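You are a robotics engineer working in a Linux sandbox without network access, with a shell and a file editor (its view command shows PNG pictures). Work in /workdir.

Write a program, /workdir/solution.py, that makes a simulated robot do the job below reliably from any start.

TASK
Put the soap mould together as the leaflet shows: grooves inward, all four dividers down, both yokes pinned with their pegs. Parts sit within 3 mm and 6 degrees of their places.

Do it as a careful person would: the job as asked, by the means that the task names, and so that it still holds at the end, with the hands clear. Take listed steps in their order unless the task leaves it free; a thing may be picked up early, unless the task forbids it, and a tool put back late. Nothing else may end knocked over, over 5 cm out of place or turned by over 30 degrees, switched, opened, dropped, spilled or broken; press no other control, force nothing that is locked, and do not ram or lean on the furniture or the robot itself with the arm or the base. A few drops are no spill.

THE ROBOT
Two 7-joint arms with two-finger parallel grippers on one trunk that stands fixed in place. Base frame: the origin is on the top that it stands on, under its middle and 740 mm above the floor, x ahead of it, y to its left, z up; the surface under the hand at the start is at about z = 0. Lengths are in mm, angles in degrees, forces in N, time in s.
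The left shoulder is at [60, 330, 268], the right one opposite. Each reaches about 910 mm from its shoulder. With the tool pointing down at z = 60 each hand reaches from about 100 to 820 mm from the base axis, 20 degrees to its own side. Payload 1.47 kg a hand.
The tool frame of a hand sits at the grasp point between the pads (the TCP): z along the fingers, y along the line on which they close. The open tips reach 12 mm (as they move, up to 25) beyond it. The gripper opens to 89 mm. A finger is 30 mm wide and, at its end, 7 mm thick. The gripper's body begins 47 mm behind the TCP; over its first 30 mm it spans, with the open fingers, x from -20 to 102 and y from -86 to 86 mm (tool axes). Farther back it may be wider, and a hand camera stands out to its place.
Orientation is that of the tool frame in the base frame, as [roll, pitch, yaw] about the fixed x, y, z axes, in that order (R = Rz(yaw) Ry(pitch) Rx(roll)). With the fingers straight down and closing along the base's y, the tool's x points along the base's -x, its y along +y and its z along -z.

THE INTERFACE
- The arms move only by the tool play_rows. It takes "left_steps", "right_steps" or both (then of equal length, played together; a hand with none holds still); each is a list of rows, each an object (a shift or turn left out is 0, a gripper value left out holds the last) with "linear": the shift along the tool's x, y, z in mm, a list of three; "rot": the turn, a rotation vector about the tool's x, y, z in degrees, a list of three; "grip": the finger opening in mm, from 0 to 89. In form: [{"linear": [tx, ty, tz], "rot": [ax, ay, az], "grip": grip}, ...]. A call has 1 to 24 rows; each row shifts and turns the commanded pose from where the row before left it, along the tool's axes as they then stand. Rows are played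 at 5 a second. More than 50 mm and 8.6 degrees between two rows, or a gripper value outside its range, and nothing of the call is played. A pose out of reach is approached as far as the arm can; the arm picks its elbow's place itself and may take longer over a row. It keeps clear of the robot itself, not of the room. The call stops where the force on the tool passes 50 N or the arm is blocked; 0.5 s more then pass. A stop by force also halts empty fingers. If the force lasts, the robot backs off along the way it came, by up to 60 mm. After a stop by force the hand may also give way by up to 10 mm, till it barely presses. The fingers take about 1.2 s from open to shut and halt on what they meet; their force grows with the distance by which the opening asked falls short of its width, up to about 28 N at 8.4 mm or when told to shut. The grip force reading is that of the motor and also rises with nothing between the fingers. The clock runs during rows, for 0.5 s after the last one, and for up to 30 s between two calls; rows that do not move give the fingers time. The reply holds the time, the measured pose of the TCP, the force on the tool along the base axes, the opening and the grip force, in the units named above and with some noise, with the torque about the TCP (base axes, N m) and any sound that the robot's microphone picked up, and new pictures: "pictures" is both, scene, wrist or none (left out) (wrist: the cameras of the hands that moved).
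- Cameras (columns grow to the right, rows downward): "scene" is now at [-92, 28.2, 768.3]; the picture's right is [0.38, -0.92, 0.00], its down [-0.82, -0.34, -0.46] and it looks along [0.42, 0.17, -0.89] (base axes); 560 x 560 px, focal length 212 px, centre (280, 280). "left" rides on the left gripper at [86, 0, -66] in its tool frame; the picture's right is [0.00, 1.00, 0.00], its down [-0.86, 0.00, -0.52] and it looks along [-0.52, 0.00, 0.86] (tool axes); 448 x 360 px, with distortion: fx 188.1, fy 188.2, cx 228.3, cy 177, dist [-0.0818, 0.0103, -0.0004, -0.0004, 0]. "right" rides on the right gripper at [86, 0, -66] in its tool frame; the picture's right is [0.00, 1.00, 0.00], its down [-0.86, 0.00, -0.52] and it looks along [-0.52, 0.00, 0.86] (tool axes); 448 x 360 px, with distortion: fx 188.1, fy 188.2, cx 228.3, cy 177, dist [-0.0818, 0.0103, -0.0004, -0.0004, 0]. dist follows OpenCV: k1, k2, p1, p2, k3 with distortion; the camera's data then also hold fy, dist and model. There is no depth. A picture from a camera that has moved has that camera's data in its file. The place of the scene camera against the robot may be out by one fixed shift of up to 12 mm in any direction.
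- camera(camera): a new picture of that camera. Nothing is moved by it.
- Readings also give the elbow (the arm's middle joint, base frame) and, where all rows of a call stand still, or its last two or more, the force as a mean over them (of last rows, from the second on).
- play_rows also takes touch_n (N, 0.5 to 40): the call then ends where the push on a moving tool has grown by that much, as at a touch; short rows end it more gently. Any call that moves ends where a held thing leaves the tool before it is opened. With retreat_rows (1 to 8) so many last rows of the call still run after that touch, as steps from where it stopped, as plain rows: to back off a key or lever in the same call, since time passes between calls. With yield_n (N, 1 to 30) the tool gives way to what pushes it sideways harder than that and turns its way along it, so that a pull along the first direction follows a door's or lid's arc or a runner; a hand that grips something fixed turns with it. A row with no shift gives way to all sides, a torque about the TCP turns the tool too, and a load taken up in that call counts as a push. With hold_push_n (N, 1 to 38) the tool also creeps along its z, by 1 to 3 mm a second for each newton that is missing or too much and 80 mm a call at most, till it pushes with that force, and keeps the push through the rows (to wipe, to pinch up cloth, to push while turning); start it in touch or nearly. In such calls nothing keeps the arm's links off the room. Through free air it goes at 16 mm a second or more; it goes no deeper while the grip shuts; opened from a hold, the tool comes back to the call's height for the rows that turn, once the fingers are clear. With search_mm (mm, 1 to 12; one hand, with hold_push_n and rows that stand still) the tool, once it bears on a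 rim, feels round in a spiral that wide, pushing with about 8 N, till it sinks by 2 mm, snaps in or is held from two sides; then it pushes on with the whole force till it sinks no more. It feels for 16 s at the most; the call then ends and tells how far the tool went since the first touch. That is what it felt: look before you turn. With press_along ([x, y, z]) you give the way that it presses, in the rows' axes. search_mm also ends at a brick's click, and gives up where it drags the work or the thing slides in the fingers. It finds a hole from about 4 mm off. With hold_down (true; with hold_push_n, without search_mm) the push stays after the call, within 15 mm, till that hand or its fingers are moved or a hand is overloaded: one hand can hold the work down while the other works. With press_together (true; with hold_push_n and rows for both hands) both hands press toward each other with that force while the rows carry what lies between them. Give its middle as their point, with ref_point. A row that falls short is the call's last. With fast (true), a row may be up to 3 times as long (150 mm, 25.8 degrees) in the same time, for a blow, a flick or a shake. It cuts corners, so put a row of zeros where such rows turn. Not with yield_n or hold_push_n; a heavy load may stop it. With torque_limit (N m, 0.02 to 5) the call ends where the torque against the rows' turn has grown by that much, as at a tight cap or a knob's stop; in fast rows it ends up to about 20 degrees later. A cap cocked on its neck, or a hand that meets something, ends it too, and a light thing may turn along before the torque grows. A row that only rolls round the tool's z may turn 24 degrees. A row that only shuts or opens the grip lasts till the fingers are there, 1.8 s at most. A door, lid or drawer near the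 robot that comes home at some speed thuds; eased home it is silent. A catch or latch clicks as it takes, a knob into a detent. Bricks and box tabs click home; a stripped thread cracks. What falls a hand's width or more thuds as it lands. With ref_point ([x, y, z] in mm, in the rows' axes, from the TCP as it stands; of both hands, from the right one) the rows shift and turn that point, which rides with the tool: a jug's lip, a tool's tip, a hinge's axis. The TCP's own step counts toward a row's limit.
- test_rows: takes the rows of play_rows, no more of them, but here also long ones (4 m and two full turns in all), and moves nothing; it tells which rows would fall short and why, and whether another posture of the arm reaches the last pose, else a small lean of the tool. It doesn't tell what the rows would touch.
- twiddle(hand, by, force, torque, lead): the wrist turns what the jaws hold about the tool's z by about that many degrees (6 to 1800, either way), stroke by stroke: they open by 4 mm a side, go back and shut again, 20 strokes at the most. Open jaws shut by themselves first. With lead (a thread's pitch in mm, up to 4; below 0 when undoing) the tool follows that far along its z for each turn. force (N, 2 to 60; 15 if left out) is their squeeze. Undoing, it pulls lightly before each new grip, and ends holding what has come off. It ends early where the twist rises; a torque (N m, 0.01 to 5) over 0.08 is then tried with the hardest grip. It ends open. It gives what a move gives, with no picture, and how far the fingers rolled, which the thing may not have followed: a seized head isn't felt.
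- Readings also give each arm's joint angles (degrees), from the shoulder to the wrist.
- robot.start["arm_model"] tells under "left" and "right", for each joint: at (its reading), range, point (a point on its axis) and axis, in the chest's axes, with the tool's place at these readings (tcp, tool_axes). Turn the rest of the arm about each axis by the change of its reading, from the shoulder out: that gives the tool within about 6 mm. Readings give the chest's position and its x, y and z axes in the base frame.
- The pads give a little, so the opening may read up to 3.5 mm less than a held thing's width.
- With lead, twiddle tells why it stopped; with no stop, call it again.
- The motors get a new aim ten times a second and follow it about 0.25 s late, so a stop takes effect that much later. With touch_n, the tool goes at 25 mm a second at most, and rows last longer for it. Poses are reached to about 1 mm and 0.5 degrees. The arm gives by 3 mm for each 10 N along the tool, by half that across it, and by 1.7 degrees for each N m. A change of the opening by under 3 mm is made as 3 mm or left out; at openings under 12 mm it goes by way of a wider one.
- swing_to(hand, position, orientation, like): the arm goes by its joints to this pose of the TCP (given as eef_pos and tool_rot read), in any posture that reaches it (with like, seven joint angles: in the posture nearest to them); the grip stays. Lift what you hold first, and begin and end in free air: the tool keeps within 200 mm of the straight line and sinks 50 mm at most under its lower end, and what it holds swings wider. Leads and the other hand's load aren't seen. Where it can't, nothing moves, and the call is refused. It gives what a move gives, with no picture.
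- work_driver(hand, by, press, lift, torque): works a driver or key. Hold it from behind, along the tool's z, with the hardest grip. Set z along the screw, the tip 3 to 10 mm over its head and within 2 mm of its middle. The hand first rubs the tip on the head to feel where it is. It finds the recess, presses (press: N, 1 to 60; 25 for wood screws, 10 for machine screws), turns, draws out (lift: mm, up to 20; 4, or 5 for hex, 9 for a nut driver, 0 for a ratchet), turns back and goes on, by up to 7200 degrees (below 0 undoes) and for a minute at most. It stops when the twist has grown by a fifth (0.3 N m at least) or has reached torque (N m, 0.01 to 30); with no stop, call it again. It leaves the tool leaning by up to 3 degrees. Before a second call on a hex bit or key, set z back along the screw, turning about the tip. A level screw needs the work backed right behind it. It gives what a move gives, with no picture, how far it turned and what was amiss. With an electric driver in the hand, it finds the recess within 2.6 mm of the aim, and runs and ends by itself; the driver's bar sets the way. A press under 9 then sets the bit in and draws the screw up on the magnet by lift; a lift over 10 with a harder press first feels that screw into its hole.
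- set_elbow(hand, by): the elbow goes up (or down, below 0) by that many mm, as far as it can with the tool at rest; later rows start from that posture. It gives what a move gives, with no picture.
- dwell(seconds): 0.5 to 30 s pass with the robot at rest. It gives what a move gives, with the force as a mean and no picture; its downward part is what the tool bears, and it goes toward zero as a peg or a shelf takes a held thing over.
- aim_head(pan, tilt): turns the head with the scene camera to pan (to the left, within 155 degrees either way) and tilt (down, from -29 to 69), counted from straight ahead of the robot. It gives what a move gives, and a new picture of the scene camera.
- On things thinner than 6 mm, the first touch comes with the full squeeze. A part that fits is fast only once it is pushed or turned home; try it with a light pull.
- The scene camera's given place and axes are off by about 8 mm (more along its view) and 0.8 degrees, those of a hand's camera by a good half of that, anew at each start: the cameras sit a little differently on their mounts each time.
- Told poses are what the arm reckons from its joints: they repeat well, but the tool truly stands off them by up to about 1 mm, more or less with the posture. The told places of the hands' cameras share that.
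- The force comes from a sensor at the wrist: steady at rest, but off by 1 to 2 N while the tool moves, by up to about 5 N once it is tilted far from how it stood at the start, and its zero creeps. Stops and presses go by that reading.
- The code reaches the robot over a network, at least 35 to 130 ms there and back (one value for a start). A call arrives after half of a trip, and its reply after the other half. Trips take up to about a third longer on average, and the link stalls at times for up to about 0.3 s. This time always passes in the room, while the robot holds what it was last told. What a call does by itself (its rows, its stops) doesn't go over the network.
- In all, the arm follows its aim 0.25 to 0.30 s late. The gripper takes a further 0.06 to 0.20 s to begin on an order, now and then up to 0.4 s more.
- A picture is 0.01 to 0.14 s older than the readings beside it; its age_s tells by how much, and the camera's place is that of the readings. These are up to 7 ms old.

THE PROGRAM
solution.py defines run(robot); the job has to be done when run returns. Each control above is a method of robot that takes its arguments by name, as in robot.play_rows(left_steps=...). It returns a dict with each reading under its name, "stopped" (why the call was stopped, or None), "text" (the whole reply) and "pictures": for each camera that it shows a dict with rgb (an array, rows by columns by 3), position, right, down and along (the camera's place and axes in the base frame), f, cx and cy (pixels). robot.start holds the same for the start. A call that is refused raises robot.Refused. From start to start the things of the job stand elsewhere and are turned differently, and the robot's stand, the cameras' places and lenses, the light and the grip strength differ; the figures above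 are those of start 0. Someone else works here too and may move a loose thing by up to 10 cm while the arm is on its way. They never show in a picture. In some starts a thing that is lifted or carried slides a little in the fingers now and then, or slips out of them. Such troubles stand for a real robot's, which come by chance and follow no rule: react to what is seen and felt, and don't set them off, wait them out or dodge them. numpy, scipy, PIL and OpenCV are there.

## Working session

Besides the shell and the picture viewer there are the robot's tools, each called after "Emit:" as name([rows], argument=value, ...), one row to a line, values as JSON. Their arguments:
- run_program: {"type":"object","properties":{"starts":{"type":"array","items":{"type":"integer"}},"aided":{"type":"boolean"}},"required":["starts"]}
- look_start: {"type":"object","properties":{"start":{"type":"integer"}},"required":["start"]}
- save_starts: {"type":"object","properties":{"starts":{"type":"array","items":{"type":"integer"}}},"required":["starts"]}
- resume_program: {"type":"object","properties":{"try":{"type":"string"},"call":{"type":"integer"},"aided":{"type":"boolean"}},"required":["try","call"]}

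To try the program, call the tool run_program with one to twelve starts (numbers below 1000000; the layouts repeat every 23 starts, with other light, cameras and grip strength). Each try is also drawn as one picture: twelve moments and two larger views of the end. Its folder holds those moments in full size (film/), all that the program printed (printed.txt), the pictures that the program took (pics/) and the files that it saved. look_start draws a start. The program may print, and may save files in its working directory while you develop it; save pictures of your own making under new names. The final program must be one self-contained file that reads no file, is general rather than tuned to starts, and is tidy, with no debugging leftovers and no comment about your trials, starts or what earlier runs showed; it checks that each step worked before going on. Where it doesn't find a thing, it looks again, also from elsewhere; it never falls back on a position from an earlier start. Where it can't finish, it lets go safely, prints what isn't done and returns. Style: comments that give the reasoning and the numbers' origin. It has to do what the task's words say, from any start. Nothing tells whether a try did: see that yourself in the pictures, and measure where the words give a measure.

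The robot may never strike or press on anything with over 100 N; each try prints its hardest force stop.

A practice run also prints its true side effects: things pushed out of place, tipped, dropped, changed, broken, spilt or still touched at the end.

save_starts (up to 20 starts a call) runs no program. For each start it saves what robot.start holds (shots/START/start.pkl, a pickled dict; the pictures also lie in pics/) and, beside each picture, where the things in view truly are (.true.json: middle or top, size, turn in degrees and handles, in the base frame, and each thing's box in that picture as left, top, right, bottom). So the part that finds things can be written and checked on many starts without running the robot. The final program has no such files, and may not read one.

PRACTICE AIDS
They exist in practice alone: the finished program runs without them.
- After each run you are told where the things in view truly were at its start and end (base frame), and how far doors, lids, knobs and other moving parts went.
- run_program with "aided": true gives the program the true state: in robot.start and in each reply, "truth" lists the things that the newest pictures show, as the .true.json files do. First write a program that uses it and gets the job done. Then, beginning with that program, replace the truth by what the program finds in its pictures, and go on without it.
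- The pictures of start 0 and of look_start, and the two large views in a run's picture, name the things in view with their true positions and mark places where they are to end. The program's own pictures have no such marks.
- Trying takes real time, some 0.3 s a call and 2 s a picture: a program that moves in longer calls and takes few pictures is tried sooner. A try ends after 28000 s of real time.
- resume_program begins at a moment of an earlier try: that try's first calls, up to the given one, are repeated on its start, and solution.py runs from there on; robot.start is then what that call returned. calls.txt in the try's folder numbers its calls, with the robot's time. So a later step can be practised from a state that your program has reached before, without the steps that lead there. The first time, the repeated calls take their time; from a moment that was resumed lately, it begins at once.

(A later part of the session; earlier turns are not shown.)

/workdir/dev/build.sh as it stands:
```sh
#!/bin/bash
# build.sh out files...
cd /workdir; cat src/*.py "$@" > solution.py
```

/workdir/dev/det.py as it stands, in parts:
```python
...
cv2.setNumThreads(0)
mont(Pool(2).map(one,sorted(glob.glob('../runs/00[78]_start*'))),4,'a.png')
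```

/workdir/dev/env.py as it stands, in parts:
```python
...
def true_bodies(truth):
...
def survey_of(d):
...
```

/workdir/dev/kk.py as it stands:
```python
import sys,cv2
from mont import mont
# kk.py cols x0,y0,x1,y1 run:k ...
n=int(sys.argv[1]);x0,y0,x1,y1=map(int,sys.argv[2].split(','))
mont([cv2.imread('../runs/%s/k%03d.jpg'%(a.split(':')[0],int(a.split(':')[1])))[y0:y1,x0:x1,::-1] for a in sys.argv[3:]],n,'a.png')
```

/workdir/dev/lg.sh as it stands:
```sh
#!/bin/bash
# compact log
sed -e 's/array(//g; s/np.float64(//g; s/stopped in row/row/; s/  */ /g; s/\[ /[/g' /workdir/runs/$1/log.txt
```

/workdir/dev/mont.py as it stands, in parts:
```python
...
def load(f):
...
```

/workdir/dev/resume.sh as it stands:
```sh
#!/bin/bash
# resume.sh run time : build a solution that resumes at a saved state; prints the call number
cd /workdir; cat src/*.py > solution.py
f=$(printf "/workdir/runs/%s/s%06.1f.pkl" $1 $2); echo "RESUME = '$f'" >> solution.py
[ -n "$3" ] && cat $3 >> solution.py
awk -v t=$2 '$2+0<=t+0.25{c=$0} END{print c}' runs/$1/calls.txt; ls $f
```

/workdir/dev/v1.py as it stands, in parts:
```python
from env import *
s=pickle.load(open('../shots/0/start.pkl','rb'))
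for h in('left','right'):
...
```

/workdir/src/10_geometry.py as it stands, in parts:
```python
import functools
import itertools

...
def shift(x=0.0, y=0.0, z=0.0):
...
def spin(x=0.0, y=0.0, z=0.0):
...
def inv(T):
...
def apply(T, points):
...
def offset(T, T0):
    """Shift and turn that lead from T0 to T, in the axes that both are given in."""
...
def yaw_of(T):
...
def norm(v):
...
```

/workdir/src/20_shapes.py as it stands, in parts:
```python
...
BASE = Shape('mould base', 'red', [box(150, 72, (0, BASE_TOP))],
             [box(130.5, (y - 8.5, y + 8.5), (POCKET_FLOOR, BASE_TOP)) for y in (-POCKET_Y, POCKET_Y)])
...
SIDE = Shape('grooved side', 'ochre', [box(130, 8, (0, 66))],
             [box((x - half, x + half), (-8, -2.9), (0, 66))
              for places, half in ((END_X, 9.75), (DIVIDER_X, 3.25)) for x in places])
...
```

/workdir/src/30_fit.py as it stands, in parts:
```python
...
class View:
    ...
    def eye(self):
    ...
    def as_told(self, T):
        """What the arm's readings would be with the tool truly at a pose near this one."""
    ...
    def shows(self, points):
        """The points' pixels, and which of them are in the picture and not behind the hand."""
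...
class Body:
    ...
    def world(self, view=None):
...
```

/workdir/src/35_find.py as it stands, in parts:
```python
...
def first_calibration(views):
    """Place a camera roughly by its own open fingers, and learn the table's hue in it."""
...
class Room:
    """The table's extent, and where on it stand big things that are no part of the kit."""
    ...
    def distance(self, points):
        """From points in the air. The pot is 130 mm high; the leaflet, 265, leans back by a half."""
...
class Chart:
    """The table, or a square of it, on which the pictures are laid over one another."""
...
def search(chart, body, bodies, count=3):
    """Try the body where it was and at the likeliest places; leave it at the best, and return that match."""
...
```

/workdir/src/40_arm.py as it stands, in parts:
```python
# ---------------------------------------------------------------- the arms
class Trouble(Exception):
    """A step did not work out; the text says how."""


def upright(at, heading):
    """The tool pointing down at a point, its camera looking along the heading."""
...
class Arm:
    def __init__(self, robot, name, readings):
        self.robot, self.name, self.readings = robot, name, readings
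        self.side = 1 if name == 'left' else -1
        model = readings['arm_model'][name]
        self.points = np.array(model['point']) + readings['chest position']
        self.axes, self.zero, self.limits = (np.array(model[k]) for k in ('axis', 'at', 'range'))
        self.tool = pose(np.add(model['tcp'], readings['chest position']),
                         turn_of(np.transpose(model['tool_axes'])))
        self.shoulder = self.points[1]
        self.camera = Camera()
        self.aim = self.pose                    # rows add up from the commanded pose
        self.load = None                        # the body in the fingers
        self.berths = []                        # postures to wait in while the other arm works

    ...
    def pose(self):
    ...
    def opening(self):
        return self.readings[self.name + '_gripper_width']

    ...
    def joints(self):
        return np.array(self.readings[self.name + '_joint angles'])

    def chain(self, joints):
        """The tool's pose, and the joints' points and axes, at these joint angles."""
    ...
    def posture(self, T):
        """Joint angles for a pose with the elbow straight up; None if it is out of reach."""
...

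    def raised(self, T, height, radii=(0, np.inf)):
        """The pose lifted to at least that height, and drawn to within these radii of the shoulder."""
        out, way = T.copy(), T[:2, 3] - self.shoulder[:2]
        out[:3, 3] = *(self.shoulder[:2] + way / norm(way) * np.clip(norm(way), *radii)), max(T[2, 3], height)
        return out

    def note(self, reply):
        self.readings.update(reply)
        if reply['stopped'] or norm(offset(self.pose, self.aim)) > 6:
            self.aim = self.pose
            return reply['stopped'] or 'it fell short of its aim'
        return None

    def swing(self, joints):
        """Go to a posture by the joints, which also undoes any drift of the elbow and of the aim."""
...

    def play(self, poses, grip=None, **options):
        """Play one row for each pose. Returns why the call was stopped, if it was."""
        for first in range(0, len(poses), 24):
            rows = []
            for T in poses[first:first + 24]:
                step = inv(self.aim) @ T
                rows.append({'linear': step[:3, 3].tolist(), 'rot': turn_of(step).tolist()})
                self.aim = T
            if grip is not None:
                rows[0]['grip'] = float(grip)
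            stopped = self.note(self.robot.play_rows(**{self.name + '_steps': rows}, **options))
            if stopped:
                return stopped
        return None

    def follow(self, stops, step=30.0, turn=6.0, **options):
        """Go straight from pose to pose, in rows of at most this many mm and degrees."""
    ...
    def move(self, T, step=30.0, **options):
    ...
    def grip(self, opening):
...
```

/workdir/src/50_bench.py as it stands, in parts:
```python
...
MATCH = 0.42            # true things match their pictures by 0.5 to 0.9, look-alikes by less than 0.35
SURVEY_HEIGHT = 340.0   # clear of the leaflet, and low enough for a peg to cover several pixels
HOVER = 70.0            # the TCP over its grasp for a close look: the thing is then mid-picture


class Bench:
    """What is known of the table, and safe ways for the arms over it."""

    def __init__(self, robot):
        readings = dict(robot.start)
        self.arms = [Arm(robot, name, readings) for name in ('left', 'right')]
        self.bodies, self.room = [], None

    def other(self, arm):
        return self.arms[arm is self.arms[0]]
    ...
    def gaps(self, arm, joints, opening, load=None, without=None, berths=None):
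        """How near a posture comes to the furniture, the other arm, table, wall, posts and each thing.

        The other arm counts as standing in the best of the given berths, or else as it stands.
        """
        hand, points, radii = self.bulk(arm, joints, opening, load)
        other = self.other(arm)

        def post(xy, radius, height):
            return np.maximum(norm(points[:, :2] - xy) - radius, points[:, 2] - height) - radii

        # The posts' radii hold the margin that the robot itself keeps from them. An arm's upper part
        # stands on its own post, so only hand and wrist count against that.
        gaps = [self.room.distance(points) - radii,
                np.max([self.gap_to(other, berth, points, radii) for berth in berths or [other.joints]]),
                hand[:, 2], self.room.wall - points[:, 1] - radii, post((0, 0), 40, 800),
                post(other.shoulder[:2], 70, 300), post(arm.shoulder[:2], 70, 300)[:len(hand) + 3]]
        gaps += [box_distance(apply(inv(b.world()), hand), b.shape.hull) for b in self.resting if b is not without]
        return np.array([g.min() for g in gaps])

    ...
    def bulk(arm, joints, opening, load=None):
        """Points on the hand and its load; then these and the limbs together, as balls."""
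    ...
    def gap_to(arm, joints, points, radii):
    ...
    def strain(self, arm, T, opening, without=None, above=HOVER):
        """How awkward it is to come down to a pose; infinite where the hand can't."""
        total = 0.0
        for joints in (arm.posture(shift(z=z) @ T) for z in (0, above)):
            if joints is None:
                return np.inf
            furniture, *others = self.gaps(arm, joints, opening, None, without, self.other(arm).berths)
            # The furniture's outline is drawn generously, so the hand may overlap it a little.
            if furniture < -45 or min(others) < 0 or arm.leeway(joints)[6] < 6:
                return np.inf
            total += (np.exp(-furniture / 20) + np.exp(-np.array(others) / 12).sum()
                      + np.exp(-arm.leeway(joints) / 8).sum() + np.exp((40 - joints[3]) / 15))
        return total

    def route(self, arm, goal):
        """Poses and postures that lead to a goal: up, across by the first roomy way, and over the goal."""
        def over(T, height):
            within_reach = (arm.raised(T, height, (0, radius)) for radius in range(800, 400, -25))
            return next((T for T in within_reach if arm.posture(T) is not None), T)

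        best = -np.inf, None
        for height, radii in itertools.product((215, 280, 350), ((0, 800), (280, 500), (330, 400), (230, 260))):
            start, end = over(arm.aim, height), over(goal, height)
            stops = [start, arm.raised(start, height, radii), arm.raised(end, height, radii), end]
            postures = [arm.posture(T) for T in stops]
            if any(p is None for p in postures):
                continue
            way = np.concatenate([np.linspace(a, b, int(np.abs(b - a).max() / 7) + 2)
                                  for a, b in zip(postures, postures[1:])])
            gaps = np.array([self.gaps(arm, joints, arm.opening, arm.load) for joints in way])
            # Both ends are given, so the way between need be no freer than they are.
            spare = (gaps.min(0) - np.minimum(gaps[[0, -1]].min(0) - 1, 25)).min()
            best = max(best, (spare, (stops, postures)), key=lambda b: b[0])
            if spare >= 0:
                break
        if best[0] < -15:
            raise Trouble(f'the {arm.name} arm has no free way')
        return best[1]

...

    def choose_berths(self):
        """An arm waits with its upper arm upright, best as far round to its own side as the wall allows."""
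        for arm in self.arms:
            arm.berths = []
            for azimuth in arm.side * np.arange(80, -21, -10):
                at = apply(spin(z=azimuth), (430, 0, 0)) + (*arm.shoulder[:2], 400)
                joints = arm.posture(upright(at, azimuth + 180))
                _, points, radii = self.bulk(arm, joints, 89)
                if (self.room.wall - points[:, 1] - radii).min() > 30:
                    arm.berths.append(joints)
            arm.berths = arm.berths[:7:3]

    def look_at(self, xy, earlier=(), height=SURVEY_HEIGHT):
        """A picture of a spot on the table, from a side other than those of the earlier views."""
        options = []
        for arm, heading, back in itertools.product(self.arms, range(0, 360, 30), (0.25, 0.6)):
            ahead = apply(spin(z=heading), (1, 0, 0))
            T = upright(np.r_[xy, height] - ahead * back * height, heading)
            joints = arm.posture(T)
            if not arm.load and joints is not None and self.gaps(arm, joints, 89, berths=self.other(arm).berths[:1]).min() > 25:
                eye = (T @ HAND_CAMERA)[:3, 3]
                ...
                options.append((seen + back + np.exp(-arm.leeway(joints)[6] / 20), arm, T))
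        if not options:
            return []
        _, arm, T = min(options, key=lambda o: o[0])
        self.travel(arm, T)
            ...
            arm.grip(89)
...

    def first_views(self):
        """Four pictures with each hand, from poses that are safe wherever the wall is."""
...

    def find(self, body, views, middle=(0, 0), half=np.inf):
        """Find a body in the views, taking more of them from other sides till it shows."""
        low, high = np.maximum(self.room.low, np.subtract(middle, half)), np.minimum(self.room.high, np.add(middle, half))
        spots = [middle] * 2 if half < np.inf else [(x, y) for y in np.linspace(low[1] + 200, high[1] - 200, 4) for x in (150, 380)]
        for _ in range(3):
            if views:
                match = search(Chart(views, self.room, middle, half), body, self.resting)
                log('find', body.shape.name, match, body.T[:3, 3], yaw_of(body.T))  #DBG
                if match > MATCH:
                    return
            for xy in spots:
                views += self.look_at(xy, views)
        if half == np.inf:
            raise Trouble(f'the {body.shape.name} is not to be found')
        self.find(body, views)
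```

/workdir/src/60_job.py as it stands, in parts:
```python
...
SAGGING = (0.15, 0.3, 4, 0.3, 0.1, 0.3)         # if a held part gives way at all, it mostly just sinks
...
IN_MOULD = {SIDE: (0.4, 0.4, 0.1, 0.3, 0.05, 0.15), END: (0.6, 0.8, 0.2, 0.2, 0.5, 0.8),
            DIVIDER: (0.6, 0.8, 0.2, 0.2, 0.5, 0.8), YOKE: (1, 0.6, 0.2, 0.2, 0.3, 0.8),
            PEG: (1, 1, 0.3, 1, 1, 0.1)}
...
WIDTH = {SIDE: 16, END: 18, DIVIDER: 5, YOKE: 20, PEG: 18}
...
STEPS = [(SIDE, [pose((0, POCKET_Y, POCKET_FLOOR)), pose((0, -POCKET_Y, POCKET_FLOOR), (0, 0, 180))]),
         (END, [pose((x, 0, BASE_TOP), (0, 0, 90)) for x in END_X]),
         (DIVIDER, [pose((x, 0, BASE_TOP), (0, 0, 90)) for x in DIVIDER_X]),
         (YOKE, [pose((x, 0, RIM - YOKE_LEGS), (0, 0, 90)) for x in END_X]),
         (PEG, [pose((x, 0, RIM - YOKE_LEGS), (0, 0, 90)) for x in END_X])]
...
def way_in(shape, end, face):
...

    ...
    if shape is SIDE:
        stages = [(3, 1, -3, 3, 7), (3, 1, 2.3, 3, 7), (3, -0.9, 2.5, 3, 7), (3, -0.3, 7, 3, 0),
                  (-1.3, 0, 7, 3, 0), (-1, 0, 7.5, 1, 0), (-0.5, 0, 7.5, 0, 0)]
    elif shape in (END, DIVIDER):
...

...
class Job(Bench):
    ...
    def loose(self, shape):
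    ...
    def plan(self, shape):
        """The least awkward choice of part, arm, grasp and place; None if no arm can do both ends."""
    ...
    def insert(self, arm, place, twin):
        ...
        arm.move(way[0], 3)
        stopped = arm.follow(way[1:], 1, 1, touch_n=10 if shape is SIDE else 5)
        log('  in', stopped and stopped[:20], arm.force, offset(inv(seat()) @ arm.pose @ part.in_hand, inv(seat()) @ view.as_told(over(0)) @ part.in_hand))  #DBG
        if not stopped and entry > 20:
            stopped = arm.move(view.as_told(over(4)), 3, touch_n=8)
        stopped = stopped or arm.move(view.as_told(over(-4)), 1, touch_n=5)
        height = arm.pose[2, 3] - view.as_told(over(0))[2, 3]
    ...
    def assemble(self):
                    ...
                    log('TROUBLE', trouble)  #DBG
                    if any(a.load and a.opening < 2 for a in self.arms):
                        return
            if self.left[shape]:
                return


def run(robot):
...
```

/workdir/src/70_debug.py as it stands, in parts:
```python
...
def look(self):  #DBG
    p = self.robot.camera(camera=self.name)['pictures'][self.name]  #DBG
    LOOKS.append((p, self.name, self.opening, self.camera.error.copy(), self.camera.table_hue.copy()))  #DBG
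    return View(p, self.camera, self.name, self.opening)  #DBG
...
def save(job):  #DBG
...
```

```bash
cd /workdir
python - <<'E'
s=open('src/50_bench.py').read()
a=s.index('    def route(');b=s.index('    def choose_berths(')
s=s[:a]+'''    def route(self, arm, goal, berth):
        """Poses and postures that lead up, across and over a goal, with the other arm in that berth; or None."""
        def over(T, height):
            within_reach = (arm.raised(T, height, (0, radius)) for radius in range(800, 400, -25))
            return next((T for T in within_reach if arm.posture(T) is not None), T)

        best = -15, None
        for height, radii in itertools.product((215, 280, 350, 440), ((0, 800), (280, 500), (330, 400), (230, 260))):
            start, end = over(arm.aim, height), over(goal, height)
            stops = [start, arm.raised(start, height, radii), arm.raised(end, height, radii), end]
            postures = [arm.posture(T) for T in stops]
            if any(p is None for p in postures):
                continue
            way = np.concatenate([np.linspace(a, b, int(np.abs(b - a).max() / 7) + 2)
                                  for a, b in zip(postures, postures[1:])])
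            gaps = np.array([self.gaps(arm, joints, arm.opening, arm.load, berths=[berth]) for joints in way])
            # Both ends are given, so the way between need be no freer than they are.
            spare = (gaps.min(0) - np.minimum(gaps[[0, -1]].min(0) - 1, 25)).min()
            self.why = height, radii, gaps.min(0)[:7], gaps[[0, -1]].min(0)[:7]  #DBG
            best = max(best, (spare, (stops, postures)), key=lambda b: b[0])
            if spare >= 0:
                break
        return best[1]

    def travel(self, arm, goal, later=()):
        """Take the hand to a pose in free air, with the other arm out of its way there and at later poses."""
        other, postures = self.other(arm), [arm.posture(T) for T in (goal, *later)]
        if any(p is None for p in postures):
            raise Trouble(f'the {arm.name} arm does not reach there')
        bulks = [self.bulk(arm, joints, arm.opening)[1:] for joints in postures]
        there = lambda berth: np.abs(other.joints - berth).max() < 5
        room = lambda berth: min(70, *(self.gap_to(other, berth, *bulk) for bulk in bulks))
        for berth in sorted(other.berths, key=lambda b: -room(b) - 25 * there(b)):
            way = room(berth) > -5 and self.route(arm, goal, berth)
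            aside = way and not there(berth) and self.route(other, other.chain(berth)[0], arm.joints)
            if aside:
                self.go(other, aside)
            if way and (aside or there(berth)):
                return self.go(arm, way, goal)
        log('NOWAY', arm.name, arm.joints, other.joints, postures[0], [room(b) for b in other.berths], getattr(self, 'why', None))  #DBG
        raise Trouble(f'the {arm.name} arm has no free way')

    def go(self, arm, way, goal=None):
        stops, postures = way
        stopped = norm(offset(stops[0], arm.aim)) > 3 and arm.move(stops[0])
        for a, b in zip(postures, postures[1:]):
            # A swing keeps near its chord, so a wide one is made in pieces.
            for joints in np.linspace(a, b, int(abs(b[0] - a[0]) / 70) + 2)[1:]:
                if not stopped and (np.abs(b - a).max() > 0.5 or b is postures[-1]):
                    stopped = arm.swing(joints)
        if not stopped and goal is not None and norm(offset(goal, arm.aim)) > 0.1:
            stopped = arm.move(goal, 20)
        if stopped:
            raise Trouble(f'the {arm.name} arm was stopped on its way: {stopped}')

'''+s[b:]
a=s.index("        if not options:\n            return []");b=s.index('    def first_views(')
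s=s[:a]+'''        for _, arm, T in sorted(options, key=lambda o: o[0])[:5]:
            with contextlib.suppress(Trouble):
                self.travel(arm, T)
                if arm.opening < 85:
                    arm.grip(89)
                return [arm.look()]
        return []

'''+s[b:]
a=s.index('    def find(')
s=s[:a]+'''    def find(self, body, views, middle=(0, 0), half=np.inf):
        """Find a body in the views, taking more of them from other sides till it shows."""
        low, high = np.maximum(self.room.low, np.subtract(middle, half)), np.minimum(self.room.high, np.add(middle, half))
        spots = [middle] * 2 if half < np.inf else [(x, y) for y in np.linspace(low[1] + 200, high[1] - 200, 4) for x in (150, 380)]
        for attempt in range(6):
            match = search(Chart(views, self.room, middle, half), body, self.resting) if views else 0
            log('find', body.shape.name, float(match), body.T[:3, 3], yaw_of(body.T))  #DBG
            if match > MATCH:
                return
            # A poor match is often the right thing half hidden, so that gets a closer look first.
            hunch = match > MATCH / 3 and attempt % 2 == 0
            for xy in [body.T[:2, 3]] * 2 if hunch else spots:
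                views += self.look_at(xy, views, 260 if hunch else SURVEY_HEIGHT)
        if half == np.inf:
            raise Trouble(f'the {body.shape.name} is not to be found')
        self.find(body, views)
'''
open('src/50_bench.py','w').write(s)
s=open('src/10_geometry.py').read()
s=s.replace("import functools\n","import contextlib\nimport functools\n")
open('src/10_geometry.py','w').write(s)
E
cat > dev/plan.py <<'E'
exec(open("env.py").read())
import lay
class R: pass
def one(d):
    global log
    s=int(d.split('start')[1]);r=R();r.start=pickle.load(open(f'../shots/{s}/start.pkl','rb'))
    V,tr,cams=survey_of(d)
    for h in cams: first_calibration([v for v in V if v.hand==h])
    j=Job(r);j.bodies=true_bodies(tr);j.base=[b for b in j.bodies if b.shape is BASE][0]
    j.room=Room(V,j.bodies);j.choose_berths();out=[];t=time.time()
    log=lambda *a:out.append('%s %.1f'%(a[1][:3],a[2]) if a[0]=='plan' else '\n  '+' '.join(map(str,a))+'\n')
    def put(arm,T): arm.aim=T;arm.readings[arm.name+'_joint angles']=arm.posture(T)
    def go(arm,way,goal=None): put(arm,way[0][-1] if goal is None else goal)
    j.go=go
    for a in j.arms: put(a,a.chain(a.berths[0])[0])
    for sh,pl in STEPS:
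        while j.loose(sh):
            c=j.plan(sh)
            if not c:
                out.append(str([b.T[:2,3] for b in j.loose(sh)]));j.bodies=[b for b in j.bodies if b not in j.loose(sh)];break
            part,arm,grasp,place,twin=c;out[-1]+=arm.name[0]
            end=j.base.T@place@twin@grasp
            try:
                j.travel(arm,shift(z=HOVER)@part.world()@grasp,[part.world()@grasp,end])
                part.put(np.eye(4),SAGGING,inv(grasp));arm.load=part;arm.readings[arm.name+'_gripper_width']=WIDTH[sh]
                j.travel(arm,shift(z=100)@end,[end])
            except Trouble as e: out.append('!'+str(e))
            put(arm,shift(z=50)@end)
            arm.load=None;part.put(place@twin,IN_MOULD[sh],j.base);j.left[sh]=[p for p in j.left[sh] if p is not place]
    print(s,[round(a.berths[0][0]) for a in j.arms],' '.join(o for o in out if len(o)>10 or float(o[4:-1] or 99)>6),'%.0fs'%(time.time()-t),flush=True)
from multiprocessing import Pool
cv2.setNumThreads(0)
Pool(2).map(one,sorted(glob.glob('../runs/00[78]_start*')))
E
cd dev && OMP_NUM_THREADS=1 python plan.py 2>&1 | sed 's/np.float64//g; s/array//g; s/  */ /g' | cut -c1-420
```

```text
0 [-80, -80] 6s
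12 [-80, -80] end 8.4l 9s
1 [-30, -80] 7s
17 [-10, -80] gro 10.4l 
 NOWAY left [ 75.66 37.01 0. 84.27 7.98 45.06 -27.3 ] [-20. -7.76 0. 97.04 0. 90.72 -0. ] [ 56.39 26.06 0. 89.68 13.18 72.91 -127.47] [70, 70, 70] (440, (230, 260), ([338.18, -3.67, 351.08, -24.54, -36.47, 72.07, 140.56]), ([338.18, 1.31, 371.92, 150. , 39.9 , 72.07, 388.19]))
 !the left arm has no free way 11s
10 [-20, -80] gro 6.1l 
 NOWAY left [10. -7.75 0. 97.03 0. 90.72 0. ] [ 57.79 -11.79 0. 147.83 0. 43.97 27.79] [ 75.73 31.95 0. 92.22 10.94 43.31 142.6 ] [(-38.59022925621681), (-28.86816537569203), (-11.425436518418422)] (215, (0, 800), ([246. , 41.22, 150.43, 277.97, 48.09, 57.5 , 178.15]), ([246. , 41.22, 150.43, 277.97, 48.09, 57.5 , 178.15]))
 !the left arm has no free way 7s
20 [-40, -80] 5s
2 [-40, -80] gro 11.2r end 8.3l 
 NOWAY left [ 66.54 5.16 0. 128.56 0. 46.29 -112.46] [-80.01 -7.72 0. 96.97 0. 90.75 -0.02] [ 90.76 -39.63 0. 166.64 5.4 82.59 8.64] [70, 70, 70] (440, (230, 260), ([430.62, 140.17, 404.48, 215.05, -53.03, 181.65, 111. ]), ([430.62, 140.17, 411. , 215.05, 19.21, 181.65, 111. ]))
 !the left arm has no free way 13s
3 [-60, -80] 8s
4 [-40, -80] gro 9.9r 7s
5 [-80, -80] end 8.3l yok 8.8l 9s
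8 [-60, -80] 6s
9 [-20, -80] 
 NOWAY left [ 49.5 13.68 0. 112.54 0. 53.78 -14.5 ] [-80. -7.73 0. 96.97 0. 90.75 0.01] [114.65 -47.99 0. 172.94 -9.56 67.52 -31.72] [(30.973690709036987), (27.705961465802588), (42.6335635351374)] (440, (230, 260), ([288.75, 225.37, 410.8 , 108.94, -36.35, 234.5 , 112.12]), ([288.75, 257.85, 412.12, 108.94, 44.55, 294.19, 112.12]))
 !the left arm has no free way 8s
multiprocessing.pool.RemoteTraceback: 
"""
Traceback (most recent call last):
 File "/workdir/dev/plan.py", line 30, in one
 print(s,[round(a.berths[0][0]) for a in j.arms],' '.join(o for o in out if len(o)>10 or float(o[4:-1] or 99)>6),'%.0fs'%(time.time()-t),flush=True)
 ~~~~~~~~^^^^^^^^^^^^^^^^^^^^^^^^^^^^^^^^^^^^^^^^^^^^^^^^^^^^^^^
 File "/workdir/dev/plan.py", line 30, in <genexpr>
 print(s,[round(a.berths[0][0]) for a in j.arms],' '.join(o for o in out if len(o)>10 or float(o[4:-1] or 99)>6),'%.0fs'%(time.time()-t),flush=True)
 ~~~~~^^^^^^^^^^^^^^^
ValueError: could not convert string to float: 'in'
"""

The above exception was the direct cause of the following exception:

Traceback (most recent call last):
 File "/workdir/dev/plan.py", line 33, in <module>
 Pool(2).map(one,sorted(glob.glob('../runs/00[78]_start*')))
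 ~~~~~~~~~~~^^^^^^^^^^^^^^^^^^^^^^^^^^^^^^^^^^^^^^^^^^^^^^^^
ValueError: could not convert string to float: 'in'
```

```bash
cd /workdir && python - <<'E'
import pickle
r=pickle.load(open('shots/0/start.pkl','rb'));print(r['arm_model']['left']['range'],r['arm_model']['right']['range'])
s=open('src/50_bench.py').read()
a=s.index('    def route(');b=s.index('    def choose_berths(')
s=s[:a]+'''    def route(self, arm, goal, berth):
        """Postures from over the hand to over a goal, with the other arm in that berth; None if there is no way."""
        ends = [arm.over(T) for T in (arm.aim, goal)]
        if any(joints is None for joints in ends):
            return None
        gaps = lambda joints: self.gaps(arm, joints, arm.opening, arm.load, berths=[berth])
        # The way passes over all that may stand on the table, but need be no freer than its ends are.
        need = np.minimum(np.minimum(*map(gaps, ends)) - 2, [100] + [25] * (len(gaps(ends[0])) - 1))
        between = lambda a, b: np.linspace(a, b, int(np.abs(b - a).max() / 5) + 2)[1:]
        return connect(*ends, arm.limits, lambda a, b: all((gaps(q) >= need).all() for q in between(a, b)))

    def travel(self, arm, goal, later=()):
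        """Take the hand to a pose in free air, with the other arm out of its way there and at later poses."""
        other, postures = self.other(arm), [arm.posture(T) for T in (goal, *later)]
        if any(p is None for p in postures):
            raise Trouble(f'the {arm.name} arm does not reach there')
        bulks = [self.bulk(arm, joints, arm.opening)[1:] for joints in postures]
        there = lambda berth: np.abs(other.joints - berth).max() < 5
        room = lambda berth: min(70, *(self.gap_to(other, berth, *bulk) for bulk in bulks))
        for berth in sorted(other.berths, key=lambda b: -room(b) - 25 * there(b))[:3]:
            way = room(berth) > -25 and self.route(arm, goal, berth)
            aside = way and not there(berth) and self.route(other, other.chain(berth)[0], arm.joints)
            if aside:
                other.go(aside)
            if way and (aside or there(berth)):
                return arm.go(way, goal)
        log('NOWAY', arm.name, arm.joints, other.joints, postures[0], np.array([room(b) for b in other.berths]))  #DBG
        raise Trouble(f'the {arm.name} arm has no free way')

'''+s[b:]
a=s.index("        gaps = [self.room.distance(points)");b=s.index("        gaps += [box_distance")
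s=s[:a]+'''        gaps = [hand[:, 2], self.room.distance(points) - radii,
                np.max([self.gap_to(other, berth, points, radii) for berth in berths or [other.joints]]),
                self.room.wall - points[:, 1] - radii, post((0, 0), 40, 800),
                post(other.shoulder[:2], 70, 300), post(arm.shoulder[:2], 70, 300)[:len(hand) + 3],
                cdist(hand, points[-8:]) - radii[-8:]]
'''+s[b:]
s=s.replace("furniture, *others = self.gaps(arm, joints, opening, None, without, self.other(arm).berths)","table, furniture, *others = self.gaps(arm, joints, opening, None, without, self.other(arm).berths)")
s=s.replace("if furniture < -45 or min(others) < 0 or","if furniture < -45 or min(table, *others) < 0 or")
s=s.replace("np.exp(-np.array(others) / 12).sum()","np.exp(-np.array([table, *others]) / 12).sum()")
s=s.replace('"""How near a posture comes to the furniture, the other arm, table, wall, posts and each thing.','"""How near a posture comes to the table, furniture, other arm, wall, posts, own arm and each thing.')
a=s.index('    def choose_berths(');b=s.index('    def look_at(')
s=s[:a]+'''    def choose_berths(self):
        """An arm waits upright or leaning away, best as far round to its own side as the wall allows."""
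        for arm in self.arms:
            arm.berths = []
            for radius, count in ((430, 3), (600, 2)):
                found = []
                for azimuth in arm.side * np.arange(80, -21, -10):
                    at = apply(spin(z=azimuth), (radius, 0, 0)) + (*arm.shoulder[:2], 400)
                    joints = arm.posture(upright(at, azimuth + 180))
                    _, points, radii = self.bulk(arm, joints, 89)
                    if (self.room.wall - points[:, 1] - radii).min() > 30:
                        found.append(joints)
                arm.berths += found[::3][:count]

'''+s[b:]
s=s.replace('''class Bench:
''','''def connect(start, end, limits, free):
    """A way between two postures, in straight pieces that are all `free` (two random trees that meet)."""
    if free(start, end):
        return [start, end]
    low = np.maximum(np.minimum(start, end) - LEEWAY, limits[:, 0] + 3)
    high = np.minimum(np.maximum(start, end) + LEEWAY, limits[:, 1] - 3)
    trees = [[start]], [[end]]                  # each node is the way to it from its tree's root
    for turn in range(600):
        goal, tips = CHANCE.uniform(low, high), {}
        for side in (turn % 2, 1 - turn % 2):
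            tip = min(trees[side], key=lambda way: norm(way[-1] - goal))
            for joints in np.linspace(tip[-1], goal, int(norm(goal - tip[-1]) / 15) + 2)[1:]:
                if not free(tip[-1], joints):
                    break
                tip = tip + [joints]
                trees[side].append(tip)
            tips[side], goal = tip, tip[-1]
        if norm(tips[0][-1] - tips[1][-1]) < 1e-6:
            way, rest = [start], tips[0][1:] + tips[1][-2::-1]
            while rest:
                skip = next((k for k in range(len(rest) - 1, 0, -1) if free(way[-1], rest[k])), 0)
                way, rest = way + [rest[skip]], rest[skip + 1:]
            return way
    return None


class Bench:
''')
s=s.replace('''HOVER = 70.0 ''','''LEEWAY = np.array([40, 35, 0, 35, 15, 25, 60])   # how far a detour may take each joint
CHANCE = np.random.default_rng(0)
HOVER = 70.0 ''')
open('src/50_bench.py','w').write(s)

s=open('src/40_arm.py').read()
a=s.index('    def raised(');b=s.index('    def note(')
s=s[:a]+'''    def over(self, T):
        """The posture for a pose lifted to the carrying height, and drawn in if it is then out of reach."""
        inward = np.r_[self.shoulder[:2] - T[:2, 3], 0]
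        lifted = shift(z=max(0, CARRY_HEIGHT - T[2, 3])) @ T
        postures = (self.posture(shift(*inward * share) @ lifted) for share in (0, 0.04, 0.08, 0.12, 0.16))
        return next((joints for joints in postures if joints is not None), None)

'''+s[b:]
s=s.replace('''    def play(self,''','''    def go(self, way, goal=None):
        """Rise straight to the first posture, swing through the others, and come down straight to the goal."""
        top = self.chain(way[0])[0]
        stopped = norm(offset(top, self.aim)) > 3 and self.move(top)
        for a, b in zip(way, way[1:]):
            # A swing keeps near its chord, so a wide one is made in pieces.
            for joints in np.linspace(a, b, int(np.abs(b - a)[:6].max() / 70) + 2)[1:]:
                stopped = stopped or self.swing(joints)
        if not stopped and goal is not None and norm(offset(goal, self.aim)) > 0.1:
            stopped = self.move(goal, 20)
        if stopped:
            raise Trouble(f'the {self.name} arm was stopped on its way: {stopped}')

    def play(self,''')
s=s.replace('''class Trouble(''','''CARRY_HEIGHT = 215.0    # of the TCP: a held part then clears the finished mould, 110 high, by 25 mm


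class Trouble(''')
open('src/40_arm.py','w').write(s)
s=open('src/60_job.py').read()
s=s.replace("[(3, 1, -3, 3, 7), (3, 1, 2.3, 3, 7), (3, -0.9, 2.5, 3, 7), (3, -0.3, 7, 3, 0),\n                  (-1.3, 0, 7, 3, 0), (-1, 0, 7.5, 1, 0), (-0.5, 0, 7.5, 0, 0)]","[(3, 1.2, -3, 3, 7), (3, 1.2, 2.5, 3, 7), (3, -1.1, 2.7, 3, 7), (3, -0.4, 7, 3, 0),\n                  (-2, -0.2, 7, 3, 0), (-1.9, -0.2, 7.5, 1, 0), (-1.7, -0.2, 7.5, 0, 0)]")
s=s.replace("        stopped = arm.follow(way[1:], 1, 1, touch_n=10 if shape is SIDE else 5)\n","        stopped = arm.follow(way[1:], 1, 1, touch_n=10 if shape is SIDE else 5)\n        down = lambda height: shift(z=view.as_told(over(height))[2, 3] - arm.aim[2, 3]) @ arm.aim\n")
s=s.replace("arm.move(view.as_told(over(4)), 3, touch_n=8)","arm.move(down(4), 3, touch_n=8)").replace("arm.move(view.as_told(over(-4)), 1, touch_n=5)","arm.move(down(-4), 1, touch_n=5)")
open('src/60_job.py','w').write(s)
s=open('dev/plan.py').read()
s=s.replace("def go(arm,way,goal=None): put(arm,way[0][-1] if goal is None else goal)\n    j.go=go","def go(arm,way,goal=None):\n        put(arm,arm.chain(way[-1])[0] if goal is None else goal)\n        if len(way)>2: out.append(' detour of %d'%len(way))\n    Arm.go=go")
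s=s.replace("float(o[4:-1] or 99)>6","'inf' in o or float(o[4:-1])>6")
open('dev/plan.py','w').write(s)
E
cd dev && OMP_NUM_THREADS=1 python plan.py 2>&1 | sed 's/np.float64//g; s/array//g; s/  */ /g' | cut -c1-420
```

```text
[[-175.0, 175.0], [-116.0, 118.0], [-175.0, 175.0], [-3.0, 181.0], [-175.0, 175.0], [-95.0, 178.0], [-175.0, 175.0]] [[-175.0, 175.0], [-116.0, 118.0], [-175.0, 175.0], [-3.0, 181.0], [-175.0, 175.0], [-95.0, 178.0], [-175.0, 175.0]]
multiprocessing.pool.RemoteTraceback: 
"""
Traceback (most recent call last):
 File "/workdir/dev/plan.py", line 10, in one
 j.room=Room(V,j.bodies);j.choose_berths();out=[];t=time.time()
 ~~~~~~~~~~~~~~~^^
 File "/workdir/src/50_bench.py", line 143, in choose_berths
 _, points, radii = self.bulk(arm, joints, 89)
 ~~~~~~~~~^^^^^^^^^^^^^^^^^
 File "/workdir/src/50_bench.py", line 77, in bulk
 tool = arm.chain(joints)[0]
 ~~~~~~~~~^^^^^^^^
 File "/workdir/src/40_arm.py", line 52, in chain
 for point, axis, change in zip(self.points, self.axes, joints - self.zero):
 ~~~~~~~^~~~~~~~~~~
TypeError: unsupported operand type(s) for -: 'NoneType' and 'float'
"""

The above exception was the direct cause of the following exception:

Traceback (most recent call last):
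 File "/workdir/dev/plan.py", line 35, in <module>
 Pool(2).map(one,sorted(glob.glob('../runs/00[78]_start*')))
 ~~~~~~~~~~~^^^^^^^^^^^^^^^^^^^^^^^^^^^^^^^^^^^^^^^^^^^^^^^^
TypeError: unsupported operand type(s) for -: 'NoneType' and 'float'
```

```bash
cd /workdir && python - <<'E'
s=open('src/50_bench.py').read()
s=s.replace("for radius, count in ((430, 3), (600, 2)):","for radius, height, count in ((430, 400, 3), (570, 340, 2)):").replace("(*arm.shoulder[:2], 400)","(*arm.shoulder[:2], height)")
open('src/50_bench.py','w').write(s)
E
cd dev && OMP_NUM_THREADS=1 python plan.py 2>&1 | sed 's/np.float64//g; s/array//g; s/  */ /g' | cut -c1-420 | tail -30
```

```text
0 [-80, -80] detour of 3 8s
12 [-80, -80] detour of 4 end 8.4l 10s
1 [-30, -80] detour of 3 detour of 3 9s
17 [-10, -80] detour of 3 gro 10.4l detour of 3 7s
20 [-40, -80] detour of 5 detour of 4 6s
10 [-20, -80] detour of 3 gro 6.1l 9s
3 [-60, -80] 10s
2 [-40, -80] detour of 4 detour of 3 gro 11.4r detour of 3 end 8.3l detour of 3 14s
4 [-40, -80] detour of 4 detour of 3 gro 10.0r 10s
6 [-40, -80] detour of 3 detour of 3 end inf [([154., 283.])] peg 9.4r detour of 3 12s
5 [-80, -80] end 8.4l yok 8.9l detour of 3 11s
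7 [-60, -80] yok 8.4l detour of 3 7s
8 [-60, -80] detour of 3 7s
9 [-20, -80] detour of 4 detour of 4 9s
```

```bash
cd /workdir && python - <<'E'
s=open('src/70_debug.py').read()
s=s.replace("    p = self.robot.camera(camera=self.name)['pictures'][self.name]  #DBG\n","    r = self.robot.camera(camera=self.name); p = r['pictures'][self.name]  #DBG\n")
s=s.replace("self.camera.table_hue.copy()))","self.camera.table_hue.copy(), r.get('truth'), self.readings['time']))")
open('src/70_debug.py','w').write(s)
s=open('src/60_job.py').read()
s=s.replace('''                    if any(a.load and a.opening < 2 for a in self.arms):
                        return
''','''                    if any(a.load and a.opening < 2 for a in self.arms):
                        save(self)  #DBG
                        xy = arm.pose[:2, 3]; arm.note(arm.robot.dwell(seconds=2)); arm.load = None; views = []  #DBG
                        for _ in range(4): views += self.look_at(xy, views, 240)  #DBG
                        return
''')
open('src/60_job.py','w').write(s)
E
dev/build.sh; python -c "import solution"
```

```text
(no output)
```

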